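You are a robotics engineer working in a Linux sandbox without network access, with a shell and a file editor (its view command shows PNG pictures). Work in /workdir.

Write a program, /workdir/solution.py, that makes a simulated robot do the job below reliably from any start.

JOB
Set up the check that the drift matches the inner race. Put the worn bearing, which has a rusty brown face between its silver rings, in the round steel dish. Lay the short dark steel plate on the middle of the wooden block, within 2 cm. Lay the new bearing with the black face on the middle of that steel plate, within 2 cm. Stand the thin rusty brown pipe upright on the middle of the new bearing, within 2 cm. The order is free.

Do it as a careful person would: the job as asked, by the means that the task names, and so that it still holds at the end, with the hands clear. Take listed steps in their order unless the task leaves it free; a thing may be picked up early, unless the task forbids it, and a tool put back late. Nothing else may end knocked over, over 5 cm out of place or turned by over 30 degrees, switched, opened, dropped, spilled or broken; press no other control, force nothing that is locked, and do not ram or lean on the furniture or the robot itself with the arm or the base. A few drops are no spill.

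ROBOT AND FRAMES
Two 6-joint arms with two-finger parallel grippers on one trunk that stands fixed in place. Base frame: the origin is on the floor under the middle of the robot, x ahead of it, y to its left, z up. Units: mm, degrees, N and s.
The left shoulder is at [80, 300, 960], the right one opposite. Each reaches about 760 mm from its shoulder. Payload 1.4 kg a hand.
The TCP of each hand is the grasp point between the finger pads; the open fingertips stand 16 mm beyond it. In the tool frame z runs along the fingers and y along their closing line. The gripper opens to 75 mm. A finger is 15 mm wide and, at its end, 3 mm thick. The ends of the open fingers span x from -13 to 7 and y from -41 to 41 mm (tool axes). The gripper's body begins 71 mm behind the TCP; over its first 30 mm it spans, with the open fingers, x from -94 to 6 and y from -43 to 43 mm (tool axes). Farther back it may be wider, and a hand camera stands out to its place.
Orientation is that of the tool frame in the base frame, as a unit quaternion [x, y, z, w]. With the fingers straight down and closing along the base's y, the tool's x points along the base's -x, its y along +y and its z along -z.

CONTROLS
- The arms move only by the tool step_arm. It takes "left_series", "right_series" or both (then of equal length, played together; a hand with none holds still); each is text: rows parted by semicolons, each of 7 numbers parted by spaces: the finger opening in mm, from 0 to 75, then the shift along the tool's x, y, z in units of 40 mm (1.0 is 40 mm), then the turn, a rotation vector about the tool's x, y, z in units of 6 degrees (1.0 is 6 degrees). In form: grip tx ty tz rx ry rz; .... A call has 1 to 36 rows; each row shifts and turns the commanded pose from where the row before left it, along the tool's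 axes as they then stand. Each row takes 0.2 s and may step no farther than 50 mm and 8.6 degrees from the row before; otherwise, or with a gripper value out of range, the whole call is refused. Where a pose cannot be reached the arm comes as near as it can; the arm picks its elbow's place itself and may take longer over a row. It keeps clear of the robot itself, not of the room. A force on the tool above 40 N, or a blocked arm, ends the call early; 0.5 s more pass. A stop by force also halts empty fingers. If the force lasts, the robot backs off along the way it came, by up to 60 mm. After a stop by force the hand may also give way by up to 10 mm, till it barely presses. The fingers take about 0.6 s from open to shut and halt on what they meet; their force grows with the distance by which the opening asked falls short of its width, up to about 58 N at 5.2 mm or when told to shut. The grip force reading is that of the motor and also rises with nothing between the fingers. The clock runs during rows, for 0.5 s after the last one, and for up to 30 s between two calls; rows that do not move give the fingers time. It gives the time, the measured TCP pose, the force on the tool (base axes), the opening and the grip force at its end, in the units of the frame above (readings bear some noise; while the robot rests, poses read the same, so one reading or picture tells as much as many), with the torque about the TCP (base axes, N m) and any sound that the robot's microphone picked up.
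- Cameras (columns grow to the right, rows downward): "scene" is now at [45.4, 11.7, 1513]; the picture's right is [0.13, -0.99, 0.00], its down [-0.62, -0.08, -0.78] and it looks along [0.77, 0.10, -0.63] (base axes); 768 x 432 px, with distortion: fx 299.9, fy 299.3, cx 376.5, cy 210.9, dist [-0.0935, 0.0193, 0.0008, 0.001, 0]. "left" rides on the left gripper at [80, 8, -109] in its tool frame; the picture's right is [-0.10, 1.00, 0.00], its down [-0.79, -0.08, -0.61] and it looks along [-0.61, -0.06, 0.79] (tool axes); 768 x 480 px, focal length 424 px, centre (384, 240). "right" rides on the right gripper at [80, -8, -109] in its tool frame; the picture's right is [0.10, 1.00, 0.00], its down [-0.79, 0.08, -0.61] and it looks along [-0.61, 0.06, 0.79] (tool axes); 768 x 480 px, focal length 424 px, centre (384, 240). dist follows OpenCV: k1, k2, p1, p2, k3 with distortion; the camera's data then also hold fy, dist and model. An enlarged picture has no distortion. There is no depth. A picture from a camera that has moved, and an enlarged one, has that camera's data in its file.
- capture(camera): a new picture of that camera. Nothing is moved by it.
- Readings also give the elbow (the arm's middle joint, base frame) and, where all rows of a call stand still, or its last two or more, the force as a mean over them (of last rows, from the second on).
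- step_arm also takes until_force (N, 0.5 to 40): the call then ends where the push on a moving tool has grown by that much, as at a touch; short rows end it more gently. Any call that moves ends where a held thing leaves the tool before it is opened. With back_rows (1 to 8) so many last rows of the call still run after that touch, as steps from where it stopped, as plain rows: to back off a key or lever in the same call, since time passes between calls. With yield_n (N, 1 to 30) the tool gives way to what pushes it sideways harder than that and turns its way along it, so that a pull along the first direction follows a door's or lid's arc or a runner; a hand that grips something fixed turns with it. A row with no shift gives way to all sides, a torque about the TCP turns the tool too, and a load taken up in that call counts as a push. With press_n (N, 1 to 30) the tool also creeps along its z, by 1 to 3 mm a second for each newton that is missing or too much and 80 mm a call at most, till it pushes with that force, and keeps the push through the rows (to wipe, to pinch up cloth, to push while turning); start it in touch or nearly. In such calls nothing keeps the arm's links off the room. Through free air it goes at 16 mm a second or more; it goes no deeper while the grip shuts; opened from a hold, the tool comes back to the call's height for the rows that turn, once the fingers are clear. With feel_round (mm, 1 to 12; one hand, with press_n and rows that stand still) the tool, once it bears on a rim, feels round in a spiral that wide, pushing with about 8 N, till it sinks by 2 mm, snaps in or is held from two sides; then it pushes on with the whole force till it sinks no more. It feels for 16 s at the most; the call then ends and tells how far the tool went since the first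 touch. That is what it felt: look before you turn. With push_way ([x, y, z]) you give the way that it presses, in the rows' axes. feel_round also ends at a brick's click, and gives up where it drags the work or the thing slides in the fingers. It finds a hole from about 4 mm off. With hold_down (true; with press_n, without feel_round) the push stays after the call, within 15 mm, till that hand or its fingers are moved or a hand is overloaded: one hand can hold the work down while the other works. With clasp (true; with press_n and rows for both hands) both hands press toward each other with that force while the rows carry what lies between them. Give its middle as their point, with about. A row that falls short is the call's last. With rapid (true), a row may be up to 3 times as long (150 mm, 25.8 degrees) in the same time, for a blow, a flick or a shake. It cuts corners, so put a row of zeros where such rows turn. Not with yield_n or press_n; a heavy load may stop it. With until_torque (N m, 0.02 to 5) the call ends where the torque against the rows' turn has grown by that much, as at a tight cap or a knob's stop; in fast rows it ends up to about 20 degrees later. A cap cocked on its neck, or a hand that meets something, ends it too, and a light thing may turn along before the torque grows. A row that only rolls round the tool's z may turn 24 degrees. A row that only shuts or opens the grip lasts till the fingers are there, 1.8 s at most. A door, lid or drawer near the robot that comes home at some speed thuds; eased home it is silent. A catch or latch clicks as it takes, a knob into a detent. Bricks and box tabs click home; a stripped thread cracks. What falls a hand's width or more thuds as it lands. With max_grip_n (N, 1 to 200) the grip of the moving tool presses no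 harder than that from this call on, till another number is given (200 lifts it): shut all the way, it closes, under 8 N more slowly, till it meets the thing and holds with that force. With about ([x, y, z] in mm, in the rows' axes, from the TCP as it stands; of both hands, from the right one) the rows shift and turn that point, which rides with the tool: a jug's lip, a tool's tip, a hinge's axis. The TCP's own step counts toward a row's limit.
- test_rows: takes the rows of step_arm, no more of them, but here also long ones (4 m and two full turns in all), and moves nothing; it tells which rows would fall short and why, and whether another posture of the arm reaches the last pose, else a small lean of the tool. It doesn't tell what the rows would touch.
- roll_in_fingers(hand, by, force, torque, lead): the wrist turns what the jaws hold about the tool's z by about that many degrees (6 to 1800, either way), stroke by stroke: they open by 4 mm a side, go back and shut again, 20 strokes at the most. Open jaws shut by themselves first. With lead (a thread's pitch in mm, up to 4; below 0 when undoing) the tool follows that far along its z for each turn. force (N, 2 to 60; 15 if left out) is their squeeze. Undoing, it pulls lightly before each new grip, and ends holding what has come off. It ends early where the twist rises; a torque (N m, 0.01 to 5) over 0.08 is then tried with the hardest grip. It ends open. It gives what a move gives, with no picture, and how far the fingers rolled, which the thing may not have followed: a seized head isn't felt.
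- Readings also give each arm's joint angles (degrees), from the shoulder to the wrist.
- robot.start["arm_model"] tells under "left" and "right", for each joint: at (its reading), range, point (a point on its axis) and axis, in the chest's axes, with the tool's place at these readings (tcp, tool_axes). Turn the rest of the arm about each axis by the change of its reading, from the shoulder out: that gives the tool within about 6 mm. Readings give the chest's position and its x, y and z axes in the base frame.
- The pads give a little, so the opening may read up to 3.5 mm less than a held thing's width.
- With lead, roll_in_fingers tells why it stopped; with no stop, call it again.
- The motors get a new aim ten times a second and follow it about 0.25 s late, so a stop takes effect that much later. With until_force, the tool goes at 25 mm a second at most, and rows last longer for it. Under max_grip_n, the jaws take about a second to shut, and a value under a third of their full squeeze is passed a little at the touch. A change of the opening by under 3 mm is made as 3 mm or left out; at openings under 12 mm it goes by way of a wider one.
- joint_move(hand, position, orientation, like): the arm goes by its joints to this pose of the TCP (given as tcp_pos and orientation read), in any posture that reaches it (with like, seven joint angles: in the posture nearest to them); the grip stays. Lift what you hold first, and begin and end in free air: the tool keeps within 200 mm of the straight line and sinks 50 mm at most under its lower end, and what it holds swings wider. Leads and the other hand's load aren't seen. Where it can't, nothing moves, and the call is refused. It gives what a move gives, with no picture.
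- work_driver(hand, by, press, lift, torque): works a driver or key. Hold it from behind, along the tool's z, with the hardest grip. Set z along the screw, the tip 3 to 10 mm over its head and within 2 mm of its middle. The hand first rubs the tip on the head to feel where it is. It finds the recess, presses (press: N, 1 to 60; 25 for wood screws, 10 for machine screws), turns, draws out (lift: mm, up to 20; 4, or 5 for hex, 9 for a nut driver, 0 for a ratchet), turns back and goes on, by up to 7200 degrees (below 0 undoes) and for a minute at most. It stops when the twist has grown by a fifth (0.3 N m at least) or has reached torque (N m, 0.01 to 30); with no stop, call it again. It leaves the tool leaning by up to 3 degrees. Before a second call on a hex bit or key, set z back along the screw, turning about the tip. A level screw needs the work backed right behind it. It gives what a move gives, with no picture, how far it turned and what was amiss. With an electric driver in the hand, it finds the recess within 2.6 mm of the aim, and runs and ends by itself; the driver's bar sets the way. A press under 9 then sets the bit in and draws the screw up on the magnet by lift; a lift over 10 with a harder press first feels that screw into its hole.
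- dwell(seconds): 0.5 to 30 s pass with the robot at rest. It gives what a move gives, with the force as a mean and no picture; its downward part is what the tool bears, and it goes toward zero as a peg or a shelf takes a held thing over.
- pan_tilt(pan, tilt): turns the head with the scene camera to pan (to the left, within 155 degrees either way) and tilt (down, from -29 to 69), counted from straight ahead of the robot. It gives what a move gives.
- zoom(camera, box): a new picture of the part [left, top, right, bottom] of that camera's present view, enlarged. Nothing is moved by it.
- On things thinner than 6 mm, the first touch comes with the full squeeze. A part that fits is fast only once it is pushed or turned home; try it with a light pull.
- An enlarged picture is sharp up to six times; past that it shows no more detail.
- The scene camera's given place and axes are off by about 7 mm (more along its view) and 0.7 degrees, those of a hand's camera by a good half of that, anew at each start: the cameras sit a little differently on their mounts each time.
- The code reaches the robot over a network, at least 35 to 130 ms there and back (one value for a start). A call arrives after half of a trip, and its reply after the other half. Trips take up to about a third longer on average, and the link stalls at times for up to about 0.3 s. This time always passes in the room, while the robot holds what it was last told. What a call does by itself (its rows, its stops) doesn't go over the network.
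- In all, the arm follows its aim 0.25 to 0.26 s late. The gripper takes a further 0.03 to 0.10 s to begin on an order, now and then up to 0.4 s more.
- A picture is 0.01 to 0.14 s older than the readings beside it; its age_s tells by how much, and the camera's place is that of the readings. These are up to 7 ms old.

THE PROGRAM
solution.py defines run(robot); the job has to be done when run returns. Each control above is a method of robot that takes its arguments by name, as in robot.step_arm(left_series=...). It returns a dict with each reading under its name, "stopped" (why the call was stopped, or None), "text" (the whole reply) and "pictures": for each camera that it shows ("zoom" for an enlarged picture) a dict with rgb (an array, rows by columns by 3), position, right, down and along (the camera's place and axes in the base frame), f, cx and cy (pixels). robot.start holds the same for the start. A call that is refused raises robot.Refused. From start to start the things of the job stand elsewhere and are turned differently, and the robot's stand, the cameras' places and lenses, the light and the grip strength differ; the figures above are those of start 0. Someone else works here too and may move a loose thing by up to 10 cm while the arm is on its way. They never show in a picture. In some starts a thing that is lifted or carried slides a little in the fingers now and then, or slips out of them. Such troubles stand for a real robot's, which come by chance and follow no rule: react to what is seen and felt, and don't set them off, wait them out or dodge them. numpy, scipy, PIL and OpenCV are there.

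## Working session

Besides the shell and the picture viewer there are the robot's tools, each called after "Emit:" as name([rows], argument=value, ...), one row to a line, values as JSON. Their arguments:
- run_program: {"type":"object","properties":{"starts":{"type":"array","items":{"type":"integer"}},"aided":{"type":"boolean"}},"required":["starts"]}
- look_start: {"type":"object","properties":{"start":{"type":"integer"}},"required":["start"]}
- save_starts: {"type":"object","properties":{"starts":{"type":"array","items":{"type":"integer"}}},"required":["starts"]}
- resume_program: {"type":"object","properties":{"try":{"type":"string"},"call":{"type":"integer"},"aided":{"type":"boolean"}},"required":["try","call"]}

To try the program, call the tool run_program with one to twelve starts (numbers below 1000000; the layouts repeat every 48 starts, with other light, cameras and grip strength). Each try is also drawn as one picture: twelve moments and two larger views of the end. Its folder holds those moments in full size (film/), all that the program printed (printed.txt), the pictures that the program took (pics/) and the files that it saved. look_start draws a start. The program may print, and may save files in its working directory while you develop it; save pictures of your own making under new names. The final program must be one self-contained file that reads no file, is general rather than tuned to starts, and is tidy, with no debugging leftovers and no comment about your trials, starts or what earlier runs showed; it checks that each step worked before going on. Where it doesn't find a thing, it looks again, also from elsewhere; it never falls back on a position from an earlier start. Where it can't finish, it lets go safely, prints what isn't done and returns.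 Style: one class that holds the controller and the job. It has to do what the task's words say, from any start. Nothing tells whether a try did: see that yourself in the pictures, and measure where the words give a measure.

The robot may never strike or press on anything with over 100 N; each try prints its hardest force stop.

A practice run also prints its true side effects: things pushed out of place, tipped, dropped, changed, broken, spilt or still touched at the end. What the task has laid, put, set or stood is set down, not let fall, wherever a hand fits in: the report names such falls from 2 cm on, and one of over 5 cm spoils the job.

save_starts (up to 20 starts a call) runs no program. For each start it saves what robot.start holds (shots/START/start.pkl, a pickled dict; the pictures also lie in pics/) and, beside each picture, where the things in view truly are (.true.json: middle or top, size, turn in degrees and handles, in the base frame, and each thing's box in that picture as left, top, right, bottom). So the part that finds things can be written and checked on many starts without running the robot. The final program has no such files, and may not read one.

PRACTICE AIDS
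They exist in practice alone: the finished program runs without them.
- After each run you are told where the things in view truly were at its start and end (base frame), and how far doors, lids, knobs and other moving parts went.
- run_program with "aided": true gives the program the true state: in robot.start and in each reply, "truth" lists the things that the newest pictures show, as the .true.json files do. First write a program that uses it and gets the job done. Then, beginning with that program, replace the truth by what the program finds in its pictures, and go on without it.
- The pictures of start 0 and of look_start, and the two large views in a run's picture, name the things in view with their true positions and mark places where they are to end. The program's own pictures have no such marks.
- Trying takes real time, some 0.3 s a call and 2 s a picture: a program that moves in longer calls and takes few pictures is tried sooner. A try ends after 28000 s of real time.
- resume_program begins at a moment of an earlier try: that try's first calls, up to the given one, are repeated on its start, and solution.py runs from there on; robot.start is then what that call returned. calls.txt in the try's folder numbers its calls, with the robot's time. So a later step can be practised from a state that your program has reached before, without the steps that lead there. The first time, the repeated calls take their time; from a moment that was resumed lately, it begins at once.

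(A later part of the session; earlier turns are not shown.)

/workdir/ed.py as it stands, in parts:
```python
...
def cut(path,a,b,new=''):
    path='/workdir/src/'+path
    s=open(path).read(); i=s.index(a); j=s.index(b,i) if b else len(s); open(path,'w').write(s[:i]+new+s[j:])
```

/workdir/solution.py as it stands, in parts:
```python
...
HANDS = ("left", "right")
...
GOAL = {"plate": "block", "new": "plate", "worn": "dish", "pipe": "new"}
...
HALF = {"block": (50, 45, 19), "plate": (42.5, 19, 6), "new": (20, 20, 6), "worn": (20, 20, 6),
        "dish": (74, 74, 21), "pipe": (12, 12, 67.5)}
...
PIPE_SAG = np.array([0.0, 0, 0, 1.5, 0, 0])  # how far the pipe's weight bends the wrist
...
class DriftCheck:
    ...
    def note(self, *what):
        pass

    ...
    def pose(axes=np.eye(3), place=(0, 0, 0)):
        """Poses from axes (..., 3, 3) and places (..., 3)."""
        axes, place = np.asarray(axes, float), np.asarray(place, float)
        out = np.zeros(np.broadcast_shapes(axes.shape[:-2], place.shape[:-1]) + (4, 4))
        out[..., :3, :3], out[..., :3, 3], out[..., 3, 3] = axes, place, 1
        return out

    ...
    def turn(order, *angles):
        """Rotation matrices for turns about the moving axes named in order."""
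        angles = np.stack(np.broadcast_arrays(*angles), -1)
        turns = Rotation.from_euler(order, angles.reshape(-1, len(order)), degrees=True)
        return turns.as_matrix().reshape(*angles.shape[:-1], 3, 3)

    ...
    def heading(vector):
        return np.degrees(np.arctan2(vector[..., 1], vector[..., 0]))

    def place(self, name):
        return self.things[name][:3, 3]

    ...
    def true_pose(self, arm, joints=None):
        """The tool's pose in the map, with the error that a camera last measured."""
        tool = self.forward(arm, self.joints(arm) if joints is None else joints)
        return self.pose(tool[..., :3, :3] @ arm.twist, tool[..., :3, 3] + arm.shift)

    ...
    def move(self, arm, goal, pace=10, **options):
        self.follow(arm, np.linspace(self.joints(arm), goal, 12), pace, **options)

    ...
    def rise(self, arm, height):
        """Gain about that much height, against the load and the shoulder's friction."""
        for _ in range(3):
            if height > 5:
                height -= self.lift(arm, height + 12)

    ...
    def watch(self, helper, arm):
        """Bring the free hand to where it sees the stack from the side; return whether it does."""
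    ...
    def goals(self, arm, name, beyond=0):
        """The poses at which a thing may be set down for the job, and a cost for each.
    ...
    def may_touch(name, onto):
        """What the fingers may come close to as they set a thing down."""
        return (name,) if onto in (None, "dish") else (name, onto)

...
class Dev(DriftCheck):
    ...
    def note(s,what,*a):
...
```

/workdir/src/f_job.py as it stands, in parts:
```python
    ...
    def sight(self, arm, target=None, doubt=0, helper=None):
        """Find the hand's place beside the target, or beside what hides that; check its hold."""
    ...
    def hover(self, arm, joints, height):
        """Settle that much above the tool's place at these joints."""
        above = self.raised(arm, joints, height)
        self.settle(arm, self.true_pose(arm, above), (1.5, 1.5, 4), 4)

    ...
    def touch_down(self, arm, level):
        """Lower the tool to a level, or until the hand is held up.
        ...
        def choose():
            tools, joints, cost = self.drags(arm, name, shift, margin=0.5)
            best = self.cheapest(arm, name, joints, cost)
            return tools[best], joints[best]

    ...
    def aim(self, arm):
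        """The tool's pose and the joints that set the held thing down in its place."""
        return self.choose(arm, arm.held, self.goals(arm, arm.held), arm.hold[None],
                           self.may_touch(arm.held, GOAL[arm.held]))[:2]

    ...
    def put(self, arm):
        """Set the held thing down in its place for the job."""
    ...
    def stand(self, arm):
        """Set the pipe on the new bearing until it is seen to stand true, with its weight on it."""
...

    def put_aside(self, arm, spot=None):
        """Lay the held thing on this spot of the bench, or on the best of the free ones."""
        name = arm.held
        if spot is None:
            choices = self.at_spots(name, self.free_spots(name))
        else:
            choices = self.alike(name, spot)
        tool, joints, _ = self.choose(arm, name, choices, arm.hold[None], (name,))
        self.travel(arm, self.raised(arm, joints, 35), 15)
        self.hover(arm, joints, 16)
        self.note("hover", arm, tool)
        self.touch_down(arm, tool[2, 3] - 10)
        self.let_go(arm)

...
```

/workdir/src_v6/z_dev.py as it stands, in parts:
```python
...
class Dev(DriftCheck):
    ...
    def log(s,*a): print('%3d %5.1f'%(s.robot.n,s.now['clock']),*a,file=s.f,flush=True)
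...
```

Emit:
run_program(starts=[212,213,214,215,216,217,218,219,220,221,222,223])

```text
start 212: the program ran to its end; ended at 328 s after 186 calls; force stops 0; side effects: none; picture: runs/044_start212/film.png
truly, at the start (base frame, mm): worn bearing middle [666.0, 55.0, 866.0], turned -152.0 degrees; dish top [615.0, 231.0, 874.0], turned 15.0 degrees; short press plate middle [505.0, 44.0, 866.0], turned -90.0 degrees; hardwood block top [620.0, -78.0, 898.0], turned -90.0 degrees; new bearing middle [589.0, 35.0, 866.0], turned 75.0 degrees; steel drift pipe middle [524.0, -326.0, 872.0], turned -85.0 degrees; steel parts dish middle [615.0, 231.0, 881.0], turned 15.0 degrees; hardwood block middle [620.0, -78.0, 879.0], turned -90.0 degrees; new bearing inner race middle [589.0, 35.0, 866.0], turned to 0.0 degrees (shut 0.0, open 360.0); long nut driver middle [748.0, 337.0, 871.0], turned -90.0 degrees; worn bearing inner race middle [666.0, 55.0, 866.0], turned to 0.0 degrees (shut 0.0, open 360.0)
truly, at the end (base frame, mm): worn bearing middle [627.0, 229.0, 880.0], turned -142.0 degrees; dish top [615.0, 231.0, 874.0], turned 15.0 degrees; short press plate middle [621.0, -76.0, 904.0], turned -158.0 degrees; hardwood block top [620.0, -78.0, 898.0], turned -90.0 degrees; new bearing middle [622.0, -76.0, 916.0], turned 84.0 degrees; steel drift pipe middle [623.0, -77.0, 990.0], turned 29.0 degrees; steel parts dish middle [615.0, 231.0, 881.0], turned 15.0 degrees; worn bearing inner race middle [627.0, 229.0, 880.0], turned to -0.0 degrees (shut 0.0, open 360.0); long nut driver middle [748.0, 337.0, 871.0], turned -90.0 degrees
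truly, parts that move: new bearing inner race turns from 0 (shut) to 360 (open) degrees: 0 at the start, -0.6 to 0.3 on the way, 0.3 at the end; worn bearing inner race turns from 0 (shut) to 360 (open) degrees: 0 at the start, 0 to 0 on the way, -0 at the end; shaft seal box lid turns from 0 (shut) to 150 (open) degrees: -0 at the start, -0 to -0 on the way, -0 at the end; repair kit box lid turns from 0 (shut) to 150 (open) degrees: -0 at the start, -0 to -0 on the way, -0 at the end

start 213: the program ran to its end; ended at 377 s after 232 calls; force stops 0; side effects: none; picture: runs/044_start213/film.png
truly, at the start (base frame, mm): worn bearing middle [712.0, 115.0, 866.0], turned -85.0 degrees; dish top [651.0, 295.0, 874.0], turned -122.0 degrees; short press plate middle [585.0, 8.0, 866.0], turned -90.0 degrees; hardwood block top [670.0, -6.0, 898.0], turned -90.0 degrees; new bearing middle [603.0, 94.0, 866.0], turned -149.0 degrees; steel drift pipe middle [574.0, -226.0, 872.0], turned -85.0 degrees; steel parts dish middle [651.0, 295.0, 881.0], turned -122.0 degrees; new bearing inner race middle [603.0, 94.0, 866.0], turned to 0.0 degrees (shut 0.0, open 360.0); worn bearing inner race middle [712.0, 115.0, 866.0], turned to 0.0 degrees (shut 0.0, open 360.0); hardwood block middle [670.0, -6.0, 879.0], turned -90.0 degrees; long nut driver middle [798.0, 437.0, 871.0], turned -90.0 degrees
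truly, at the end (base frame, mm): worn bearing middle [658.0, 297.0, 880.0], turned -75.0 degrees; dish top [651.0, 295.0, 874.0], turned -122.0 degrees; short press plate middle [669.0, -7.0, 904.0], turned -31.0 degrees; hardwood block top [670.0, -6.0, 898.0], turned -90.0 degrees; new bearing middle [666.0, -4.0, 916.0], turned -149.0 degrees; steel drift pipe middle [664.0, -2.0, 990.0], turned 48.0 degrees; steel parts dish middle [651.0, 295.0, 881.0], turned -122.0 degrees; worn bearing inner race middle [658.0, 297.0, 880.0], turned to 0.0 degrees (shut 0.0, open 360.0)
truly, parts that move: new bearing inner race turns from 0 (shut) to 360 (open) degrees: 0 at the start, -19.8 to 5.1 on the way, -19.8 at the end; worn bearing inner race turns from 0 (shut) to 360 (open) degrees: 0 at the start, 0 to 0 on the way, 0 at the end; repair kit box lid turns from 0 (shut) to 150 (open) degrees: -0 at the start, -0 to -0 on the way, -0 at the end; shaft seal box lid turns from 0 (shut) to 150 (open) degrees: -0 at the start, -0 to -0 on the way, -0 at the end

start 214: the program ran to its end; ended at 412 s after 231 calls; force stops 0; side effects: none; picture: runs/044_start214/film.png
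truly, at the start (base frame, mm): worn bearing middle [687.0, 32.0, 866.0], turned 134.0 degrees; dish top [638.0, 287.0, 874.0], turned -2.0 degrees; short press plate middle [548.0, -94.0, 866.0], turned -90.0 degrees; hardwood block top [670.0, -76.0, 898.0], turned -90.0 degrees; new bearing middle [609.0, 39.0, 866.0], turned -16.0 degrees; steel drift pipe middle [574.0, -226.0, 872.0], turned -85.0 degrees; steel parts dish middle [638.0, 287.0, 881.0], turned -2.0 degrees; new bearing inner race middle [609.0, 39.0, 866.0], turned to 0.0 degrees (shut 0.0, open 360.0); hardwood block middle [670.0, -76.0, 879.0], turned -90.0 degrees; worn bearing inner race middle [687.0, 32.0, 866.0], turned to 0.0 degrees (shut 0.0, open 360.0); long nut driver middle [798.0, 437.0, 871.0], turned -90.0 degrees
truly, at the end (base frame, mm): worn bearing middle [646.0, 288.0, 880.0], turned 156.0 degrees; dish top [638.0, 287.0, 874.0], turned -2.0 degrees; short press plate middle [671.0, -76.0, 904.0], turned -159.0 degrees; hardwood block top [670.0, -76.0, 898.0], turned -90.0 degrees; new bearing middle [674.0, -76.0, 916.0], turned -25.0 degrees; steel drift pipe middle [674.0, -77.0, 990.0], turned 30.0 degrees; steel parts dish middle [638.0, 287.0, 881.0], turned -2.0 degrees; worn bearing inner race middle [646.0, 288.0, 880.0], turned to 0.2 degrees (shut 0.0, open 360.0)
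truly, parts that move: new bearing inner race turns from 0 (shut) to 360 (open) degrees: 0 at the start, 0 to 0.8 on the way, 0.8 at the end; worn bearing inner race turns from 0 (shut) to 360 (open) degrees: 0 at the start, 0 to 0.2 on the way, 0.2 at the end; front puller jaw turns from -6 (shut) to 28 (open) degrees: -0.3 at the start, -0.3 to -0.3 on the way, -0.3 at the end

start 215: the program ran to its end; ended at 363 s after 209 calls; force stops 0; side effects: none; picture: runs/044_start215/film.png
truly, at the start (base frame, mm): worn bearing middle [667.0, 59.0, 866.0], turned 69.0 degrees; dish top [618.0, 258.0, 874.0], turned 165.0 degrees; short press plate middle [517.0, 7.0, 866.0], turned -90.0 degrees; hardwood block top [620.0, -75.0, 898.0], turned -90.0 degrees; new bearing middle [575.0, 59.0, 866.0], turned -17.0 degrees; steel drift pipe middle [524.0, -226.0, 872.0], turned -85.0 degrees; steel parts dish middle [618.0, 258.0, 881.0], turned 165.0 degrees; new bearing inner race middle [575.0, 59.0, 866.0], turned to 0.0 degrees (shut 0.0, open 360.0); hardwood block middle [620.0, -75.0, 879.0], turned -90.0 degrees; worn bearing inner race middle [667.0, 59.0, 866.0], turned to 0.0 degrees (shut 0.0, open 360.0); long nut driver middle [748.0, 437.0, 871.0], turned -90.0 degrees
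truly, at the end (base frame, mm): worn bearing middle [624.0, 258.0, 880.0], turned 77.0 degrees; dish top [618.0, 258.0, 874.0], turned 165.0 degrees; short press plate middle [619.0, -75.0, 904.0], turned -159.0 degrees; hardwood block top [620.0, -75.0, 898.0], turned -90.0 degrees; new bearing middle [623.0, -77.0, 916.0], turned -28.0 degrees; steel drift pipe middle [622.0, -76.0, 990.0], turned 32.0 degrees; steel parts dish middle [618.0, 258.0, 881.0], turned 165.0 degrees; worn bearing inner race middle [624.0, 258.0, 880.0], turned to 0.0 degrees (shut 0.0, open 360.0); long nut driver middle [748.0, 437.0, 871.0], turned -90.0 degrees; housing screw middle [715.0, -690.0, 864.0], turned -10.0 degrees
truly, parts that move: new bearing inner race turns from 0 (shut) to 360 (open) degrees: 0 at the start, -1.8 to 0 on the way, -1.8 at the end; worn bearing inner race turns from 0 (shut) to 360 (open) degrees: 0 at the start, 0 to 0 on the way, 0 at the end; repair kit box lid turns from 0 (shut) to 150 (open) degrees: -0 at the start, -0 to -0 on the way, -0 at the end; bearing box lid turns from 0 (shut) to 150 (open) degrees: -0 at the start, -0 to -0 on the way, -0 at the end; shaft seal box lid turns from 0 (shut) to 150 (open) degrees: -0 at the start, -0 to -0 on the way, -0 at the end; front puller jaw turns from -6 (shut) to 28 (open) degrees: -0.3 at the start, -0.3 to -0.3 on the way, -0.3 at the end; upper puller jaw turns from -6 (shut) to 28 (open) degrees: 21 at the start, 21 to 21 on the way, 21 at the end

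start 216: the program ran to its end; ended at 644 s after 431 calls; force stops 0; side effects: none; picture: runs/044_start216/film.png
truly, at the start (base frame, mm): worn bearing middle [642.0, 120.0, 866.0], turned 57.0 degrees; short press plate middle [521.0, 34.0, 866.0], turned -90.0 degrees; hardwood block top [620.0, 14.0, 898.0], turned -90.0 degrees; new bearing middle [560.0, 123.0, 866.0], turned 47.0 degrees; steel drift pipe middle [524.0, -226.0, 872.0], turned -85.0 degrees; steel parts dish middle [595.0, 352.0, 881.0], turned -123.0 degrees; new bearing inner race middle [560.0, 123.0, 866.0], turned to 0.0 degrees (shut 0.0, open 360.0); worn bearing inner race middle [642.0, 120.0, 866.0], turned to 0.0 degrees (shut 0.0, open 360.0); hardwood block middle [620.0, 14.0, 879.0], turned -90.0 degrees; long nut driver middle [748.0, 437.0, 871.0], turned -90.0 degrees
truly, at the end (base frame, mm): worn bearing middle [606.0, 349.0, 880.0], turned 74.0 degrees; dish top [595.0, 352.0, 874.0], turned -123.0 degrees; short press plate middle [618.0, 14.0, 904.0], turned -30.0 degrees; hardwood block top [620.0, 14.0, 898.0], turned -90.0 degrees; new bearing middle [616.0, 15.0, 916.0], turned 36.0 degrees; steel drift pipe middle [618.0, 17.0, 990.0], turned 61.0 degrees; steel parts dish middle [595.0, 352.0, 881.0], turned -123.0 degrees; worn bearing inner race middle [606.0, 349.0, 880.0], turned to 0.0 degrees (shut 0.0, open 360.0); long nut driver middle [748.0, 437.0, 871.0], turned -90.0 degrees; housing screw middle [715.0, -690.0, 864.0], turned -10.0 degrees
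truly, parts that move: new bearing inner race turns from 0 (shut) to 360 (open) degrees: 0 at the start, -64.2 to 0 on the way, -43.1 at the end; worn bearing inner race turns from 0 (shut) to 360 (open) degrees: 0 at the start, 0 to 0 on the way, 0 at the end; repair kit box lid turns from 0 (shut) to 150 (open) degrees: -0 at the start, -0 to -0 on the way, -0 at the end; shaft seal box lid turns from 0 (shut) to 150 (open) degrees: -0 at the start, -0 to -0 on the way, -0 at the end; front puller jaw turns from -6 (shut) to 28 (open) degrees: -0.3 at the start, -0.3 to -0.3 on the way, -0.3 at the end
Looking again: the plate isn't seen where it was.
Looking again: the pipe wouldn't stand true.
Looking again: the pipe wouldn't stand true.

start 217: the program ran to its end; ended at 407 s after 231 calls; force stops 0; side effects: none; picture: runs/044_start217/film.png
truly, at the start (base frame, mm): worn bearing middle [667.0, 14.0, 866.0], turned 90.0 degrees; dish top [613.0, 204.0, 874.0], turned -110.0 degrees; short press plate middle [500.0, -35.0, 866.0], turned -90.0 degrees; hardwood block top [620.0, -87.0, 898.0], turned -90.0 degrees; new bearing middle [568.0, 18.0, 866.0], turned 134.0 degrees; steel drift pipe middle [524.0, -176.0, 872.0], turned -85.0 degrees; steel parts dish middle [613.0, 204.0, 881.0], turned -110.0 degrees; hardwood block middle [620.0, -87.0, 879.0], turned -90.0 degrees; new bearing inner race middle [568.0, 18.0, 866.0], turned to 0.0 degrees (shut 0.0, open 360.0); worn bearing inner race middle [667.0, 14.0, 866.0], turned to 0.0 degrees (shut 0.0, open 360.0)
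truly, at the end (base frame, mm): worn bearing middle [620.0, 204.0, 880.0], turned 110.0 degrees; dish top [613.0, 204.0, 874.0], turned -110.0 degrees; short press plate middle [616.0, -87.0, 904.0], turned -159.0 degrees; hardwood block top [620.0, -87.0, 898.0], turned -90.0 degrees; new bearing middle [621.0, -85.0, 916.0], turned 137.0 degrees; steel drift pipe middle [622.0, -82.0, 990.0], turned 12.0 degrees; steel parts dish middle [613.0, 204.0, 881.0], turned -110.0 degrees; worn bearing inner race middle [620.0, 204.0, 880.0], turned to 0.0 degrees (shut 0.0, open 360.0); long nut driver middle [748.0, 487.0, 871.0], turned -90.0 degrees; housing screw middle [715.0, -640.0, 864.0], turned -10.0 degrees; housing screw middle [723.0, -675.0, 864.0], turned -1.0 degrees
truly, parts that move: new bearing inner race turns from 0 (shut) to 360 (open) degrees: 0 at the start, -1.7 to 0 on the way, -0.8 at the end; worn bearing inner race turns from 0 (shut) to 360 (open) degrees: 0 at the start, 0 to 0 on the way, 0 at the end; repair kit box lid turns from 0 (shut) to 150 (open) degrees: -0 at the start, -0 to -0 on the way, -0 at the end; front puller jaw turns from -6 (shut) to 28 (open) degrees: -0.3 at the start, -0.3 to -0.3 on the way, -0.3 at the end
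Looking again: the plate isn't seen where it was.

start 218: the program ran to its end; ended at 418 s after 230 calls; force stops 0; side effects: none; picture: runs/044_start218/film.png
truly, at the start (base frame, mm): worn bearing middle [632.0, 8.0, 866.0], turned 1.0 degrees; dish top [585.0, 225.0, 874.0], turned 20.0 degrees; short press plate middle [541.0, -106.0, 866.0], turned -90.0 degrees; hardwood block top [620.0, -109.0, 898.0], turned -90.0 degrees; new bearing middle [562.0, -6.0, 866.0], turned 11.0 degrees; steel drift pipe middle [524.0, -226.0, 872.0], turned -85.0 degrees; steel parts dish middle [585.0, 225.0, 881.0], turned 20.0 degrees; hardwood block middle [620.0, -109.0, 879.0], turned -90.0 degrees; new bearing inner race middle [562.0, -6.0, 866.0], turned to 0.0 degrees (shut 0.0, open 360.0); worn bearing inner race middle [632.0, 8.0, 866.0], turned to 0.0 degrees (shut 0.0, open 360.0); long nut driver middle [748.0, 437.0, 871.0], turned -90.0 degrees
truly, at the end (base frame, mm): worn bearing middle [587.0, 226.0, 880.0], turned 21.0 degrees; dish top [585.0, 225.0, 874.0], turned 21.0 degrees; short press plate middle [618.0, -109.0, 904.0], turned -41.0 degrees; hardwood block top [620.0, -109.0, 898.0], turned -90.0 degrees; new bearing middle [617.0, -110.0, 916.0], turned 11.0 degrees; steel drift pipe middle [619.0, -111.0, 990.0], turned -16.0 degrees; worn bearing inner race middle [587.0, 226.0, 880.0], turned to 0.0 degrees (shut 0.0, open 360.0); steel parts dish middle [585.0, 225.0, 881.0], turned 21.0 degrees; long nut driver middle [748.0, 437.0, 871.0], turned -90.0 degrees; housing screw middle [715.0, -690.0, 864.0], turned -10.0 degrees
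truly, parts that move: new bearing inner race turns from 0 (shut) to 360 (open) degrees: 0 at the start, -0.3 to 0 on the way, -0.2 at the end; worn bearing inner race turns from 0 (shut) to 360 (open) degrees: 0 at the start, 0 to 0 on the way, 0 at the end
Looking again: the left hand has no way to go on with the plate.

start 219: the program ran to its end; ended at 473 s after 235 calls; force stops 0; side effects: none; picture: runs/044_start219/film.png
truly, at the start (base frame, mm): worn bearing middle [692.0, 29.0, 866.0], turned 32.0 degrees; dish top [665.0, 184.0, 874.0], turned -144.0 degrees; short press plate middle [545.0, -55.0, 866.0], turned -90.0 degrees; hardwood block top [670.0, -109.0, 898.0], turned -90.0 degrees; new bearing middle [620.0, 34.0, 866.0], turned 157.0 degrees; steel drift pipe middle [574.0, -226.0, 872.0], turned -85.0 degrees; steel parts dish middle [665.0, 184.0, 881.0], turned -144.0 degrees; hardwood block middle [670.0, -109.0, 879.0], turned -90.0 degrees; new bearing inner race middle [620.0, 34.0, 866.0], turned to 0.0 degrees (shut 0.0, open 360.0); worn bearing inner race middle [692.0, 29.0, 866.0], turned to 0.0 degrees (shut 0.0, open 360.0); long nut driver middle [798.0, 437.0, 871.0], turned -90.0 degrees
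truly, at the end (base frame, mm): worn bearing middle [665.0, 188.0, 880.0], turned 49.0 degrees; dish top [665.0, 184.0, 874.0], turned -144.0 degrees; short press plate middle [676.0, -108.0, 904.0], turned -161.0 degrees; hardwood block top [670.0, -109.0, 898.0], turned -90.0 degrees; new bearing middle [676.0, -109.0, 916.0], turned 147.0 degrees; steel drift pipe middle [675.0, -109.0, 990.0], turned 61.0 degrees
truly, parts that move: new bearing inner race turns from 0 (shut) to 360 (open) degrees: 0 at the start, -0.4 to 0.8 on the way, 0.8 at the end; worn bearing inner race turns from 0 (shut) to 360 (open) degrees: 0 at the start, 0 to 1.3 on the way, 1.3 at the end; shaft seal box lid turns from 0 (shut) to 150 (open) degrees: -0 at the start, -0 to -0 on the way, -0 at the end; repair kit box lid turns from 0 (shut) to 150 (open) degrees: -0 at the start, -0 to -0 on the way, -0 at the end; front puller jaw turns from -6 (shut) to 28 (open) degrees: -0.3 at the start, -0.3 to -0.3 on the way, -0.3 at the end
Looking again: the right arm was stopped: stopped in row 6 (right hand): the held thing left the tool; the commanded pose is now the measured one.

start 220: the program ran to its end; ended at 408 s after 231 calls; force stops 0; side effects: none; picture: runs/044_start220/film.png
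truly, at the start (base frame, mm): worn bearing middle [648.0, -43.0, 866.0], turned -133.0 degrees; dish top [596.0, 124.0, 874.0], turned 72.0 degrees; short press plate middle [512.0, -169.0, 866.0], turned -90.0 degrees; hardwood block top [620.0, -176.0, 898.0], turned -90.0 degrees; new bearing middle [578.0, -67.0, 866.0], turned 42.0 degrees; steel drift pipe middle [524.0, -276.0, 872.0], turned -85.0 degrees; hardwood block middle [620.0, -176.0, 879.0], turned -90.0 degrees; steel parts dish middle [596.0, 124.0, 881.0], turned 72.0 degrees; new bearing inner race middle [578.0, -67.0, 866.0], turned to 0.0 degrees (shut 0.0, open 360.0); worn bearing inner race middle [648.0, -43.0, 866.0], turned to 0.0 degrees (shut 0.0, open 360.0); long nut driver middle [748.0, 387.0, 871.0], turned -90.0 degrees
truly, at the end (base frame, mm): worn bearing middle [595.0, 127.0, 880.0], turned -118.0 degrees; dish top [596.0, 124.0, 874.0], turned 72.0 degrees; short press plate middle [622.0, -177.0, 904.0], turned -170.0 degrees; hardwood block top [620.0, -176.0, 898.0], turned -90.0 degrees; new bearing middle [624.0, -178.0, 916.0], turned 31.0 degrees; steel drift pipe middle [625.0, -177.0, 990.0], turned 20.0 degrees; long nut driver middle [748.0, 387.0, 871.0], turned -90.0 degrees; new bearing inner race middle [624.0, -178.0, 916.0], turned to 0.7 degrees (shut 0.0, open 360.0); hardwood block middle [620.0, -176.0, 879.0], turned -90.0 degrees
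truly, parts that move: new bearing inner race turns from 0 (shut) to 360 (open) degrees: 0 at the start, 0 to 1 on the way, 0.7 at the end; worn bearing inner race turns from 0 (shut) to 360 (open) degrees: 0 at the start, 0 to 0 on the way, 0 at the end; front puller jaw turns from -6 (shut) to 28 (open) degrees: -0.3 at the start, -0.3 to -0.3 on the way, -0.3 at the end; upper puller jaw turns from -6 (shut) to 28 (open) degrees: 21 at the start, 21 to 21 on the way, 21 at the end; puller spindle slides from -60 (shut) to 2 (open) mm: 0 at the start, 0 to 0 on the way, 0 at the end
Looking again: the right arm was stopped: stopped in row 4 (right hand): the held thing left the tool; the commanded pose is now the measured one.

start 221: the program ran to its end; ended at 398 s after 227 calls; force stops 0; side effects: none; picture: runs/044_start221/film.png
truly, at the start (base frame, mm): worn bearing middle [688.0, 76.0, 866.0], turned 170.0 degrees; dish top [650.0, 324.0, 874.0], turned 9.0 degrees; short press plate middle [578.0, -184.0, 866.0], turned -90.0 degrees; hardwood block top [670.0, -47.0, 898.0], turned -90.0 degrees; new bearing middle [606.0, 78.0, 866.0], turned 169.0 degrees; steel drift pipe middle [574.0, -276.0, 872.0], turned -85.0 degrees; steel parts dish middle [650.0, 324.0, 881.0], turned 9.0 degrees; new bearing inner race middle [606.0, 78.0, 866.0], turned to 0.0 degrees (shut 0.0, open 360.0); worn bearing inner race middle [688.0, 76.0, 866.0], turned to 0.0 degrees (shut 0.0, open 360.0); hardwood block middle [670.0, -47.0, 879.0], turned -90.0 degrees; long nut driver middle [798.0, 387.0, 871.0], turned -90.0 degrees
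truly, at the end (base frame, mm): worn bearing middle [659.0, 325.0, 880.0], turned -169.0 degrees; dish top [650.0, 324.0, 874.0], turned 9.0 degrees; short press plate middle [677.0, -46.0, 904.0], turned -161.0 degrees; hardwood block top [670.0, -47.0, 898.0], turned -90.0 degrees; new bearing middle [673.0, -47.0, 916.0], turned 162.0 degrees; steel drift pipe middle [673.0, -48.0, 990.0], turned 37.0 degrees; steel parts dish middle [650.0, 324.0, 881.0], turned 9.0 degrees; worn bearing inner race middle [659.0, 325.0, 880.0], turned to -0.0 degrees (shut 0.0, open 360.0)
truly, parts that move: new bearing inner race turns from 0 (shut) to 360 (open) degrees: 0 at the start, -0.6 to 0.3 on the way, 0.3 at the end; worn bearing inner race turns from 0 (shut) to 360 (open) degrees: 0 at the start, 0 to 0 on the way, -0 at the end; repair kit box lid turns from 0 (shut) to 150 (open) degrees: -0 at the start, -0 to -0 on the way, -0 at the end; shaft seal box lid turns from 0 (shut) to 150 (open) degrees: -0 at the start, -0 to -0 on the way, -0 at the end; front puller jaw turns from -6 (shut) to 28 (open) degrees: -0.3 at the start, -0.3 to -0.3 on the way, -0.3 at the end; upper puller jaw turns from -6 (shut) to 28 (open) degrees: 21 at the start, 21 to 21 on the way, 21 at the end
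Looking again: the left arm was stopped: stopped in row 6 (left hand): the held thing left the tool; the commanded pose is now the measured one.

start 222: the program ran to its end; ended at 350 s after 192 calls; force stops 0; side effects: none; picture: runs/044_start222/film.png
truly, at the start (base frame, mm): worn bearing middle [586.0, 78.0, 866.0], turned 113.0 degrees; dish top [533.0, 232.0, 874.0], turned 86.0 degrees; short press plate middle [464.0, -67.0, 866.0], turned -90.0 degrees; hardwood block top [561.0, -50.0, 898.0], turned -90.0 degrees; new bearing middle [495.0, 101.0, 866.0], turned -59.0 degrees; steel drift pipe middle [424.0, -226.0, 872.0], turned -85.0 degrees; steel parts dish middle [533.0, 232.0, 881.0], turned 86.0 degrees; new bearing inner race middle [495.0, 101.0, 866.0], turned to 0.0 degrees (shut 0.0, open 360.0); worn bearing inner race middle [586.0, 78.0, 866.0], turned to 0.0 degrees (shut 0.0, open 360.0); hardwood block middle [561.0, -50.0, 879.0], turned -90.0 degrees; long nut driver middle [648.0, 437.0, 871.0], turned -90.0 degrees; pump seal plate middle [778.0, -295.0, 894.0], turned -105.0 degrees; flange nut middle [801.0, -196.0, 863.0], turned -90.0 degrees; chrome cap nut middle [807.0, -208.0, 868.0], turned -80.0 degrees; earth lug middle [812.0, -223.0, 866.0], turned -75.0 degrees; long brass screw middle [803.0, -186.0, 863.0], turned -166.0 degrees
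truly, at the end (base frame, mm): worn bearing middle [542.0, 230.0, 880.0], turned 126.0 degrees; dish top [533.0, 232.0, 874.0], turned 86.0 degrees; short press plate middle [562.0, -51.0, 904.0], turned -150.0 degrees; hardwood block top [561.0, -50.0, 898.0], turned -90.0 degrees; new bearing middle [561.0, -52.0, 916.0], turned -79.0 degrees; steel drift pipe middle [561.0, -53.0, 990.0], turned 38.0 degrees; long nut driver middle [648.0, 437.0, 871.0], turned -90.0 degrees; steel parts dish middle [533.0, 232.0, 881.0], turned 86.0 degrees; worn bearing inner race middle [542.0, 230.0, 880.0], turned to 0.0 degrees (shut 0.0, open 360.0); housing screw middle [615.0, -690.0, 864.0], turned -10.0 degrees; housing screw middle [623.0, -725.0, 864.0], turned -1.0 degrees; housing screw middle [615.0, -760.0, 864.0], turned 8.0 degrees; housing screw middle [623.0, -795.0, 864.0], turned 17.0 degrees; rubber mallet middle [750.0, 720.0, 889.0], turned -86.0 degrees
truly, parts that move: new bearing inner race turns from 0 (shut) to 360 (open) degrees: 0 at the start, -0.4 to 0.9 on the way, 0.9 at the end; worn bearing inner race turns from 0 (shut) to 360 (open) degrees: 0 at the start, 0 to 0 on the way, 0 at the end; repair kit box lid turns from 0 (shut) to 150 (open) degrees: -0 at the start, -0 to -0 on the way, -0 at the end; bearing box lid turns from 0 (shut) to 150 (open) degrees: -0 at the start, -0 to -0 on the way, -0 at the end; shaft seal box lid turns from 0 (shut) to 150 (open) degrees: -0 at the start, -0 to -0 on the way, -0 at the end

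start 223: the program ran to its end; ended at 378 s after 207 calls; force stops 0; side effects: none; picture: runs/044_start223/film.png
truly, at the start (base frame, mm): worn bearing middle [645.0, -28.0, 866.0], turned -160.0 degrees; dish top [596.0, 207.0, 874.0], turned -17.0 degrees; short press plate middle [506.0, -147.0, 866.0], turned -90.0 degrees; hardwood block top [620.0, -128.0, 898.0], turned -90.0 degrees; new bearing middle [578.0, -16.0, 866.0], turned 27.0 degrees; steel drift pipe middle [524.0, -226.0, 872.0], turned -85.0 degrees; steel parts dish middle [596.0, 207.0, 881.0], turned -17.0 degrees; hardwood block middle [620.0, -128.0, 879.0], turned -90.0 degrees; new bearing inner race middle [578.0, -16.0, 866.0], turned to 0.0 degrees (shut 0.0, open 360.0); worn bearing inner race middle [645.0, -28.0, 866.0], turned to 0.0 degrees (shut 0.0, open 360.0); long nut driver middle [748.0, 437.0, 871.0], turned -90.0 degrees
truly, at the end (base frame, mm): worn bearing middle [603.0, 205.0, 880.0], turned -138.0 degrees; dish top [596.0, 207.0, 874.0], turned -17.0 degrees; short press plate middle [622.0, -131.0, 904.0], turned -42.0 degrees; hardwood block top [620.0, -128.0, 898.0], turned -90.0 degrees; new bearing middle [619.0, -130.0, 916.0], turned 27.0 degrees; steel drift pipe middle [618.0, -129.0, 990.0], turned 15.0 degrees; steel parts dish middle [596.0, 207.0, 881.0], turned -17.0 degrees; worn bearing inner race middle [603.0, 205.0, 880.0], turned to -0.0 degrees (shut 0.0, open 360.0); long nut driver middle [748.0, 437.0, 871.0], turned -90.0 degrees; housing screw middle [715.0, -690.0, 864.0], turned -10.0 degrees
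truly, parts that move: new bearing inner race turns from 0 (shut) to 360 (open) degrees: 0 at the start, -1.2 to 1 on the way, -1.2 at the end; worn bearing inner race turns from 0 (shut) to 360 (open) degrees: 0 at the start, 0 to 0 on the way, -0 at the end; front puller jaw turns from -6 (shut) to 28 (open) degrees: -0.3 at the start, -0.3 to -0.3 on the way, -0.3 at the end; upper puller jaw turns from -6 (shut) to 28 (open) degrees: 21 at the start, 21 to 21 on the way, 21 at the end
Looking again: the plate isn't seen where it was.
```

```bash
cd /workdir; grep -n "MOVE\|PRINT\|stands\|SIDE" runs/044_start216/log.txt | cut -c1-170 | tail -62 | awk 'NR<=26 || NR>50'; grep "MOVE\|PRINT" runs/044_start218/log.txt | cut -c1-150
```

```text
4: 18  42.9 MOVE worn left 2 goal
17: 53  94.5 MOVE plate left 5 goal
20: 58 113.5 PRINT Looking again: the plate isn't seen where it was.
22: 65 124.5 MOVE plate left 5 goal
39:100 183.7 MOVE new left 3 goal
55:131 232.5 MOVE pipe right 20 ('via', array([ 530., -250.]), np.float64(110.0))
67:163 282.7 MOVE pipe right 7 goal
79:192 334.5   SIDE pipe 0.54 step [-2.5  0.1 -0.6  0.2  1.7 -0.3] at [-30.1   0.8  -3.1] gap 23.7 
82:195 337.6   SIDE pipe 0.56 step [ 0.2 -0.  -0.9 -0.2  0.1  0.4] at [-30.1   0.2  -3.8] gap 23.7 
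89:203 345.7   SIDE pipe 0.46 step [ 0.2 -0.4 -0.8  0.3  0.  -0.8] at [-29.9   0.8  -4.6] gap 23.4 
90:203 345.7   stands foot [9.2 2.3 3.4] tilt [-1.3  0.5] mid [7.7 2.9] q [29 45 65 10 89 -1]
93:211 354.8   SIDE pipe 0.56 step [-1.   0.4  0.4 -0.4  1.   0.6] at [-31.4   0.4  -3.2] gap 23.4 
100:219 362.9   SIDE pipe 0.46 step [ 3.9 -0.3 -0.5  0.1 -1.3 -0.1] at [-26.8   0.2  -5. ] gap 23.4 
101:219 362.9   stands foot [ 7.7 -1.6  0.7] tilt [-2.3  0.7] mid [ 5.  -0.8] q [29 44 66  8 88 -1]
104:227 371.9   SIDE pipe 0.57 step [-3.   0.2  0.7 -0.2 -0.   0.1] at [-29.8   0.2  -4.4] gap 23.4 
111:234 379.4   SIDE pipe 0.49 step [ 2.7 -0.1 -0.1  0.4  0.  -0.5] at [-27.1   0.9  -4.5] gap 23.4 
112:234 379.4   stands foot [ 7.2 -1.9  0.9] tilt [-1.5 -0.3] mid [ 5.4 -2.3] q [29 45 65 10 90  0]
115:243 389.2   SIDE pipe 0.52 step [-2.2 -0.2 -2.8  0.   1.  -0.2] at [-29.8   0.9  -6.3] gap 23.4 
122:250 396.5   SIDE pipe 0.49 step [ 1.3  0.3  2.4 -0.4 -0.4  1.2] at [-28.3  -0.3  -4.3] gap 23.4 
123:250 396.5   stands foot [8.2 1.3 1.4] tilt [-0.8 -1.8] mid [ 7.3 -0.8] q [30 45 64 11 91  1]
126:257 404.5   SIDE pipe 0.55 step [-1.9  0.4 -0.4 -0.3 -0.5  0.6] at [-29.9  -0.7  -5.2] gap 23.4 
133:265 412.4   SIDE pipe 0.53 step [ 2.   0.1  4.2  0.3  0.5 -0.7] at [-28.3   0.3  -0.5] gap 23.4 
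134:265 412.4   stands foot [7.5 2.6 0.6] tilt [-1.1  0.7] mid [6.1 3.5] q [30 45 65 10 92 -1]
135:268 417.9 PRINT Looking again: the pipe wouldn't stand true.
143:283 451.8   SIDE pipe 0.52 step [-5.8  0.4  9.4 -0.2 -5.9  0.6] at [-30.8   0.4   2.8] gap 23.4 
146:289 457.4   SIDE pipe 0.57 step [ 0.9  0.  -5.   0.2  0.5 -0.5] at [-30.2   1.1  -1.7] gap 23.4 
239:420 617.2   stands foot [3.1 1.8 3.7] tilt [ 0.2 -0.2] mid [3.4 1.5] q [29 44 66 11 87 -1]
 18  43.8 MOVE worn left 2 goal
 48  94.8 MOVE plate left 23 goal
 66 130.8 PRINT Looking again: the left hand has no way to go on with the plate.
 85 161.1 MOVE plate left 8 goal
121 223.1 MOVE new right 3 goal
151 273.6 MOVE pipe right 20 ('via', array([ 528., -250.]), np.float64(-100.0))
183 329.4 MOVE pipe right 6 goal
```

```bash
cd /workdir; sed -n 80,100p runs/044_start216/log.txt | cut -c1-160; grep "stands" runs/044_start216/log.txt | cut -c1-100 | tail -7;  sed -n 230,239p runs/044_start216/log.txt | cut -c1-160; grep -c stands runs/044_start*/log.txt | tr '\n' ' ' | sed 's/runs.044_start//g; s/.log.txt//g'
```

```text
194 337.6   located new 0.61 tw [ 0.4 -1.5  0.3] sh [-7.1 -1.6  1.6] q [29 42 67 10 89  0]
195 337.6   located new 0.59 tw [2.2 2.  0.3] sh [-2.9 12.5 -0.2] q [  6  24  65  61  64 -38]
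195 337.6   SIDE pipe 0.56 step [ 0.2 -0.  -0.9 -0.2  0.1  0.4] at [-30.1   0.2  -3.8] gap 23.7 
197 340.6   hover err [ 1.3 -0.2 14.8] [ 0.6 -1.3 -0. ] F [0.6, 1.2, -1.6] q [29 43 66 10 89 -1]
198 342.4   touch asked 18 gone 12.2 above 2.6 thing [620.2  16.7 992.2] z [-0.6 -0.1] Fz -2.6
199 343.4   touch asked 6 gone -0.5 above 3.1 thing [620.7  17.  992.8] z [-0.8 -0.2] Fz -0.8
200 344.4   touch asked 6 gone 1.3 above 1.9 thing [622.9  18.2 991.6] z [-1.  -0.3] Fz 2.0
202 345.7   located new 0.49 tw [-0.1 -1.7  0.5] sh [-6.9 -0.   2.5] q [29 45 65 10 89 -1]
203 345.7   located new 0.45 tw [2.5 2.6 0.4] sh [-2.2 12.8  2.2] q [  6  24  65  61  64 -38]
203 345.7   SIDE pipe 0.46 step [ 0.2 -0.4 -0.8  0.3  0.  -0.8] at [-29.9   0.8  -4.6] gap 23.4 
203 345.7   stands foot [9.2 2.3 3.4] tilt [-1.3  0.5] mid [7.7 2.9] q [29 45 65 10 89 -1]
210 354.8   located new 0.62 tw [ 0.8 -2.1  0.6] sh [-8.5 -2.8  1.4] q [29 41 67 10 88 -1]
211 354.8   located new 0.58 tw [2.6 2.5 0.2] sh [-2.5 12.6  2. ] q [  6  24  65  61  64 -38]
211 354.8   SIDE pipe 0.56 step [-1.   0.4  0.4 -0.4  1.   0.6] at [-31.4   0.4  -3.2] gap 23.4 
213 357.8   hover err [-1.1  0.  13.5] [ 0.4 -0.9 -0.1] F [2.7, 1.8, -0.9] q [29 42 67 10 88 -1]
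214 359.8   touch asked 17 gone 10.5 above 3.0 thing [620.5  15.  992.7] z [-0.7 -0.3] Fz -3.1
215 360.8   touch asked 6 gone -0.2 above 3.3 thing [621.3  15.4 993. ] z [-0.9 -0.6] Fz -0.2
216 361.8   touch asked 6 gone 0.1 above 3.2 thing [623.4  16.6 993. ] z [-1.4 -0.7] Fz 0.4
218 362.9   located new 0.62 tw [ 0.6 -1.7 -0.2] sh [-6.4  1.   2. ] q [29 44 66  8 88 -1]
219 362.9   located new 0.51 tw [2.3 2.4 0.4] sh [-2.9 11.3  1. ] q [  6  24  65  61  64 -38]
219 362.9   SIDE pipe 0.46 step [ 3.9 -0.3 -0.5  0.1 -1.3 -0.1] at [-26.8   0.2  -5. ] gap 23.4 
312 481.5   stands foot [ 6.6 -0.7  1.1] tilt [-1.1 -1.9] mid [ 5.3 -2.9] q [29 45 66 10 90  0]
327 497.8   stands foot [7.8 2.2 0.6] tilt [-1.6  0.6] mid [5.9 2.9] q [30 45 66  9 91 -1]
343 515.5   stands foot [9.5 1.7 3.6] tilt [-1.3 -1.3] mid [8.  0.2] q [29 45 65  9 88  0]
359 532.4   stands foot [8.2 0.7 0.3] tilt [-1.4  1.1] mid [6.5 2.1] q [30 44 66  8 90 -1]
389 584.2   stands foot [7.5 2.  3.5] tilt [-0.8  1.2] mid [6.5 3.5] q [29 45 65 10 87 -2]
405 601.2   stands foot [ 7.5 -1.5  0.5] tilt [-1.4  0.2] mid [ 5.8 -1.3] q [28 45 66  9 87 -2]
420 617.2   stands foot [3.1 1.8 3.7] tilt [ 0.2 -0.2] mid [3.4 1.5] q [29 44 66 11 87 -1]
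413 611.3   located new 0.58 tw [ 1.2 -2.2  0.3] sh [-7.4 -4.4  1.2] q [29 42 66 11 87 -1]
414 611.3   located new 0.59 tw [2.3 2.6 0.3] sh [-2.5 12.1  0.6] q [  6  23  65  60  65 -37]
414 611.3   SIDE pipe 0.55 step [-2.4  0.2 -0.1 -0.1  0.9  0. ] at [-30.7   0.7  -1.7] gap 23.4 
415 613.5   hover err [-1.6  0.2 11.1] [ 0.4 -0.4  0.1] F [-5.4, -3.2, -1.8] q [29 43 66 11 87 -1]
416 615.0   touch asked 14 gone 8.9 above 2.2 thing [619.4  16.3 991.7] z [ 0.1 -0.2] Fz -1.4
417 616.0   touch asked 5 gone 0.8 above 1.4 thing [620.2  16.8 991. ] z [ 0.1 -0.3] Fz -0.9
419 617.2   located new 0.52 tw [ 0.7 -2.  -0.1] sh [-5.4 -1.3  2. ] q [29 44 66 11 87 -1]
420 617.2   located new 0.45 tw [2.6 2.5 0.3] sh [-2.2 14.   1.2] q [  6  24  65  60  65 -37]
420 617.2   SIDE pipe 0.50 step [-1.   0.  -0.7 -0.  -0.   0.1] at [-31.7   0.6  -2.4] gap 23.4 
420 617.2   stands foot [3.1 1.8 3.7] tilt [ 0.2 -0.2] mid [3.4 1.5] q [29 44 66 11 87 -1]
212:1 213:3 214:1 215:1 216:13 217:2 218:1 219:1 220:2 221:1 222:1 223:1 
```

```bash
cd /workdir; python3 - <<'EOF'
import glob,re,numpy as np
np.set_printoptions(precision=1,suppress=True)
A=[];pairs=[]
for f in sorted(glob.glob('runs/0[34]*/log.txt')+glob.glob('runs/02[6-9]*/log.txt')):
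    v=[[float(x) for x in (m[0]+' '+m[1]).split()] for m in re.findall(r'stands foot \[(.*?)\] tilt \[(.*?)\]',open(f).read())]
    if v: A.append(v[0]); pairs+=[(a,b) for a,b in zip(v[:4],v[1:5])]
A=np.array(A); print(len(A),A.mean(0),A.std(0))
P=np.array(pairs); print(len(P),P[:,0].mean(0),P[:,1].mean(0),[round(np.corrcoef(P[:,0,k],P[:,1,k])[0,1],2) for k in range(5)])
print(np.sort(A[:,0]))
EOF
grep -n "def aim" -A62 src/f_job.py
```

```text
70 [ 1.2  0.5  0.5 -0.4 -0. ] [4.9 2.9 3.5 1.6 0.7]
55 [ 5.2  1.9  1.9 -2.  -0.5] [ 4.8  1.7  1.6 -2.  -0.6] [np.float64(0.41), np.float64(0.19), np.float64(-0.07), np.float64(0.4), np.float64(0.24)]
[-5.5 -3.8 -2.8 -2.2 -1.9 -1.9 -1.9 -1.8 -1.7 -1.5 -1.4 -1.4 -1.3 -1.3
 -1.2 -1.2 -1.2 -1.2 -0.7 -0.7 -0.7 -0.5 -0.5 -0.4 -0.4 -0.4 -0.3 -0.3
 -0.3 -0.2 -0.1 -0.1  0.  -0.   0.1  0.1  0.2  0.3  0.3  0.4  0.5  0.5
  0.5  0.6  0.6  0.7  0.7  0.8  0.8  0.8  0.9  0.9  0.9  1.2  1.4  1.6
  1.7  2.1  2.3  2.3  2.4  2.9  3.6  3.8  6.1  8.7  9.2 11.7 23.2 26.6]
119:    def aim(self, arm):
120-        """The tool's pose and the joints that set the held thing down in its place."""
121-        return self.choose(arm, arm.held, self.goals(arm, arm.held), arm.hold[None],
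122-                           self.may_touch(arm.held, GOAL[arm.held]))[:2]
123-
124-    def lower(self, arm, deeper=0):
125-        """Lower the held thing onto its place."""
126-        tool, joints = self.aim(arm)
127-        self.hover(arm, joints, 13)
128-        self.note("hover", arm, tool)
129-        self.touch_down(arm, tool[2, 3] - deeper)
130-
131-    def put(self, arm):
132-        """Set the held thing down in its place for the job."""
133-        name = arm.held
134-        if name == "pipe":
135-            step_back = 90, 25, 43 - np.degrees(np.arcsin(-arm.hold[2, 2]))
136-        else:
137-            step_back = 55, 50
138-        self.travel(arm, self.view_joints(arm, self.aim(arm)[1], *step_back))
139-        doubt = min(1.4, 0.9 + 0.2 * self.mishaps[name])
140-        self.sight(arm, "dish" if name == "worn" else "block", doubt)
141-        self.travel(arm, self.raised(arm, self.aim(arm)[1], 35), 15)
142-        self.hover(arm, self.aim(arm)[1], 20)
143-        if name == "pipe":
144-            self.stand(arm)
145-        elif name == "worn":
146-            self.lower(arm, 22)
147-        else:
148-            self.sight(arm, "block", 0.3)
149-            self.lower(arm)
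150-        self.let_go(arm)
151-
152-    def stand(self, arm):
153-        """Set the pipe on the new bearing until it is seen to stand true, with its weight on it."""
154-        helper = self.arms[1 - HANDS.index(arm.hand)]
155-        helper = helper if self.watch(helper, arm) else None
156-        self.sight(arm, "new", 0.3, helper)
157-        for allowed in (3.5, 4, 4.5, 5, 5.5):
158-            self.hover(arm, self.aim(arm)[1], 20)
159-            self.sight(arm, "new", 0.3, helper)
160-            self.lower(arm)
161-            self.move(arm, self.joints(arm) + PIPE_SAG, 3)
162-            self.sight(arm, "new", 0.3, helper)
163-            if self.unsteadiness(arm) < allowed:
164-                return
165-            self.move(arm, self.joints(arm) - PIPE_SAG, 3)
166-            self.rise(arm, 22)
167-        raise RuntimeError("the pipe wouldn't stand true")
168-
169-    def unsteadiness(self, arm):
170-        """How far the held pipe's foot is from its place (mm), plus its lean (degrees).
171-
172-        Sideways counts less, as the opening fingers keep the pipe from rocking that way."""
173-        tool = self.true_pose(arm)
174-        pipe = tool @ arm.hold
175-        seat = self.place("new") + (0, 0, HALF["new"][2])
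176-        foot = pipe[:3, 3] - HALF["pipe"][2] * pipe[:3, 2] - seat
177-        ahead = self.turn("Z", self.heading(tool[:3, 2]))
178-        astray = np.abs(foot @ ahead)
179-        astray[:2] += np.degrees(np.abs(pipe[:3, 2] @ ahead))[:2]
180-        self.note("stands", arm, foot @ ahead, pipe[:3, 2] @ ahead, ahead)
181-        return np.linalg.norm(astray * (1, 0.6, 0.6))
```

```bash
cd /workdir; python3 - <<'EOF'
from ed import *
cut('f_job.py','    def aim(self','    def put(self','''    def aim(self, arm, aside=(0, 0, 0)):
        """The tool's pose and the joints that set the held thing down in its place, or aside."""
        poses, cost = self.goals(arm, arm.held)
        return self.choose(arm, arm.held, (self.pose(place=aside) @ poses, cost), arm.hold[None],
                           self.may_touch(arm.held, GOAL[arm.held]))[:2]

    def lower(self, arm, deeper=0, aside=(0, 0, 0)):
        """Lower the held thing onto its place."""
        tool, joints = self.aim(arm, aside)
        self.hover(arm, joints, 13)
        self.note("hover", arm, tool)
        self.touch_down(arm, tool[2, 3] - deeper)

''')
cut('f_job.py','    def stand(self','    def put_aside','''    def stand(self, arm):
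        """Set the pipe on the new bearing until it is seen to stand true, with its weight on it.

        The soft arm tends to skid the same way each time, so each new try aims against the miss."""
        helper = self.arms[1 - HANDS.index(arm.hand)]
        helper = helper if self.watch(helper, arm) else None
        self.sight(arm, "new", 0.3, helper)
        aside = np.zeros(3)
        for allowed in (3.5, 4, 4.5, 5, 5.5):
            self.hover(arm, self.aim(arm, aside)[1], 20)
            self.sight(arm, "new", 0.3, helper)
            self.lower(arm, aside=aside)
            self.move(arm, self.joints(arm) + PIPE_SAG, 3)
            self.sight(arm, "new", 0.3, helper)
            miss, unsteadiness = self.footing(arm)
            if unsteadiness < allowed:
                return
            aside[:2] = np.clip(aside - 0.6 * miss.clip(-7, 7), -7, 7)[:2]
            self.move(arm, self.joints(arm) - PIPE_SAG, 3)
            self.rise(arm, 22)
        raise RuntimeError("the pipe wouldn't stand true")

    def footing(self, arm):
        """Where the held pipe's foot is from its place, and how unsteady it is (mm plus degrees).

        Sideways counts less, as the opening fingers keep the pipe from rocking that way."""
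        tool = self.true_pose(arm)
        pipe = tool @ arm.hold
        seat = self.place("new") + (0, 0, HALF["new"][2])
        miss = pipe[:3, 3] - HALF["pipe"][2] * pipe[:3, 2] - seat
        ahead = self.turn("Z", self.heading(tool[:3, 2]))
        astray = np.abs(miss @ ahead)
        astray[:2] += np.degrees(np.abs(pipe[:3, 2] @ ahead))[:2]
        self.note("stands", arm, miss @ ahead, pipe[:3, 2] @ ahead, ahead)
        return miss, np.linalg.norm(astray * (1, 0.6, 0.6))

''')
EOF
sh mk.sh; grep -n "unsteadiness" solution.py; sed -n 18,32p runs/044_start218/log.txt | cut -c1-170
```

```text
1302:            miss, unsteadiness = self.footing(arm)
1303:            if unsteadiness < allowed:
 48  94.8 MOVE plate left 23 goal
 50 109.3   located plate 0.64 tw [ 0.5  1.2 -4.4] sh [ 2.7 29.3 -3.1] q [ 27  45  58  38  50 -42]
 53 114.7   located plate 0.58 tw [ 1.   1.3 -4.3] sh [ 2.7 28.8 -5.4] q [ 34  58  45  36  56 -41]
 58 121.3   touch asked 8 gone 2.8 above 1.8 thing [538.6 -69.4 875.7] z [  6.  -42.3] Fz 4.3
 59 122.3   touch asked 5 gone -0.4 above 2.2 thing [538.7 -69.8 876.1] z [  5.8 -42.3] Fz 4.6
 60 123.3   touch asked 5 gone 0.6 above 1.6 thing [538.5 -70.1 875.5] z [  5.6 -42.6] Fz 4.8
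 61 124.3   touch asked 5 gone 0.8 above 0.8 thing [538.3 -69.9 874.7] z [  5.5 -42.5] Fz 5.8
 61 124.3   closing err [ 0.5 -0.8 -2.2] [-0.5  0.5 -0.2] F [-1.4, 1.6, 5.8] q [ 33  61  45  36  55 -40]
 66 130.8   hold plate 0.71 step [-5.3 -0.3 -2.9 -0.4 -5.9 -0. ] at [-11.5  -0.3  20.6] gap 37.7 
 66 130.8 PRINT Looking again: the left hand has no way to go on with the plate.
 72 139.5 survey edge 483.0 block 0.64 [622 -94 879] dish 0.55 [586 237 881] plate 0.74 MISSING new 0.72 [564   8 866] worn 0.54 [588 240 880] pipe 0.53 [ 527 -210  873]
 72 139.5 still holding plate
 75 148.5   hover err [ 2.7  0.9 17.1] [ 0.5 -1.9  0.1] F [-7.8, -4.1, -2.4] q [-14  35  88  17  66 -30]
 76 151.1   touch asked 30 gone 4.9 above 22.2 thing [614.4 400.6 879.5] z [-3.4 -0.1] Fz 1.3
 77 152.3   touch asked 7 gone 1.2 above 21.0 thing [618.1 400.3 878.4] z [-3.8  0.1] Fz 1.9
```

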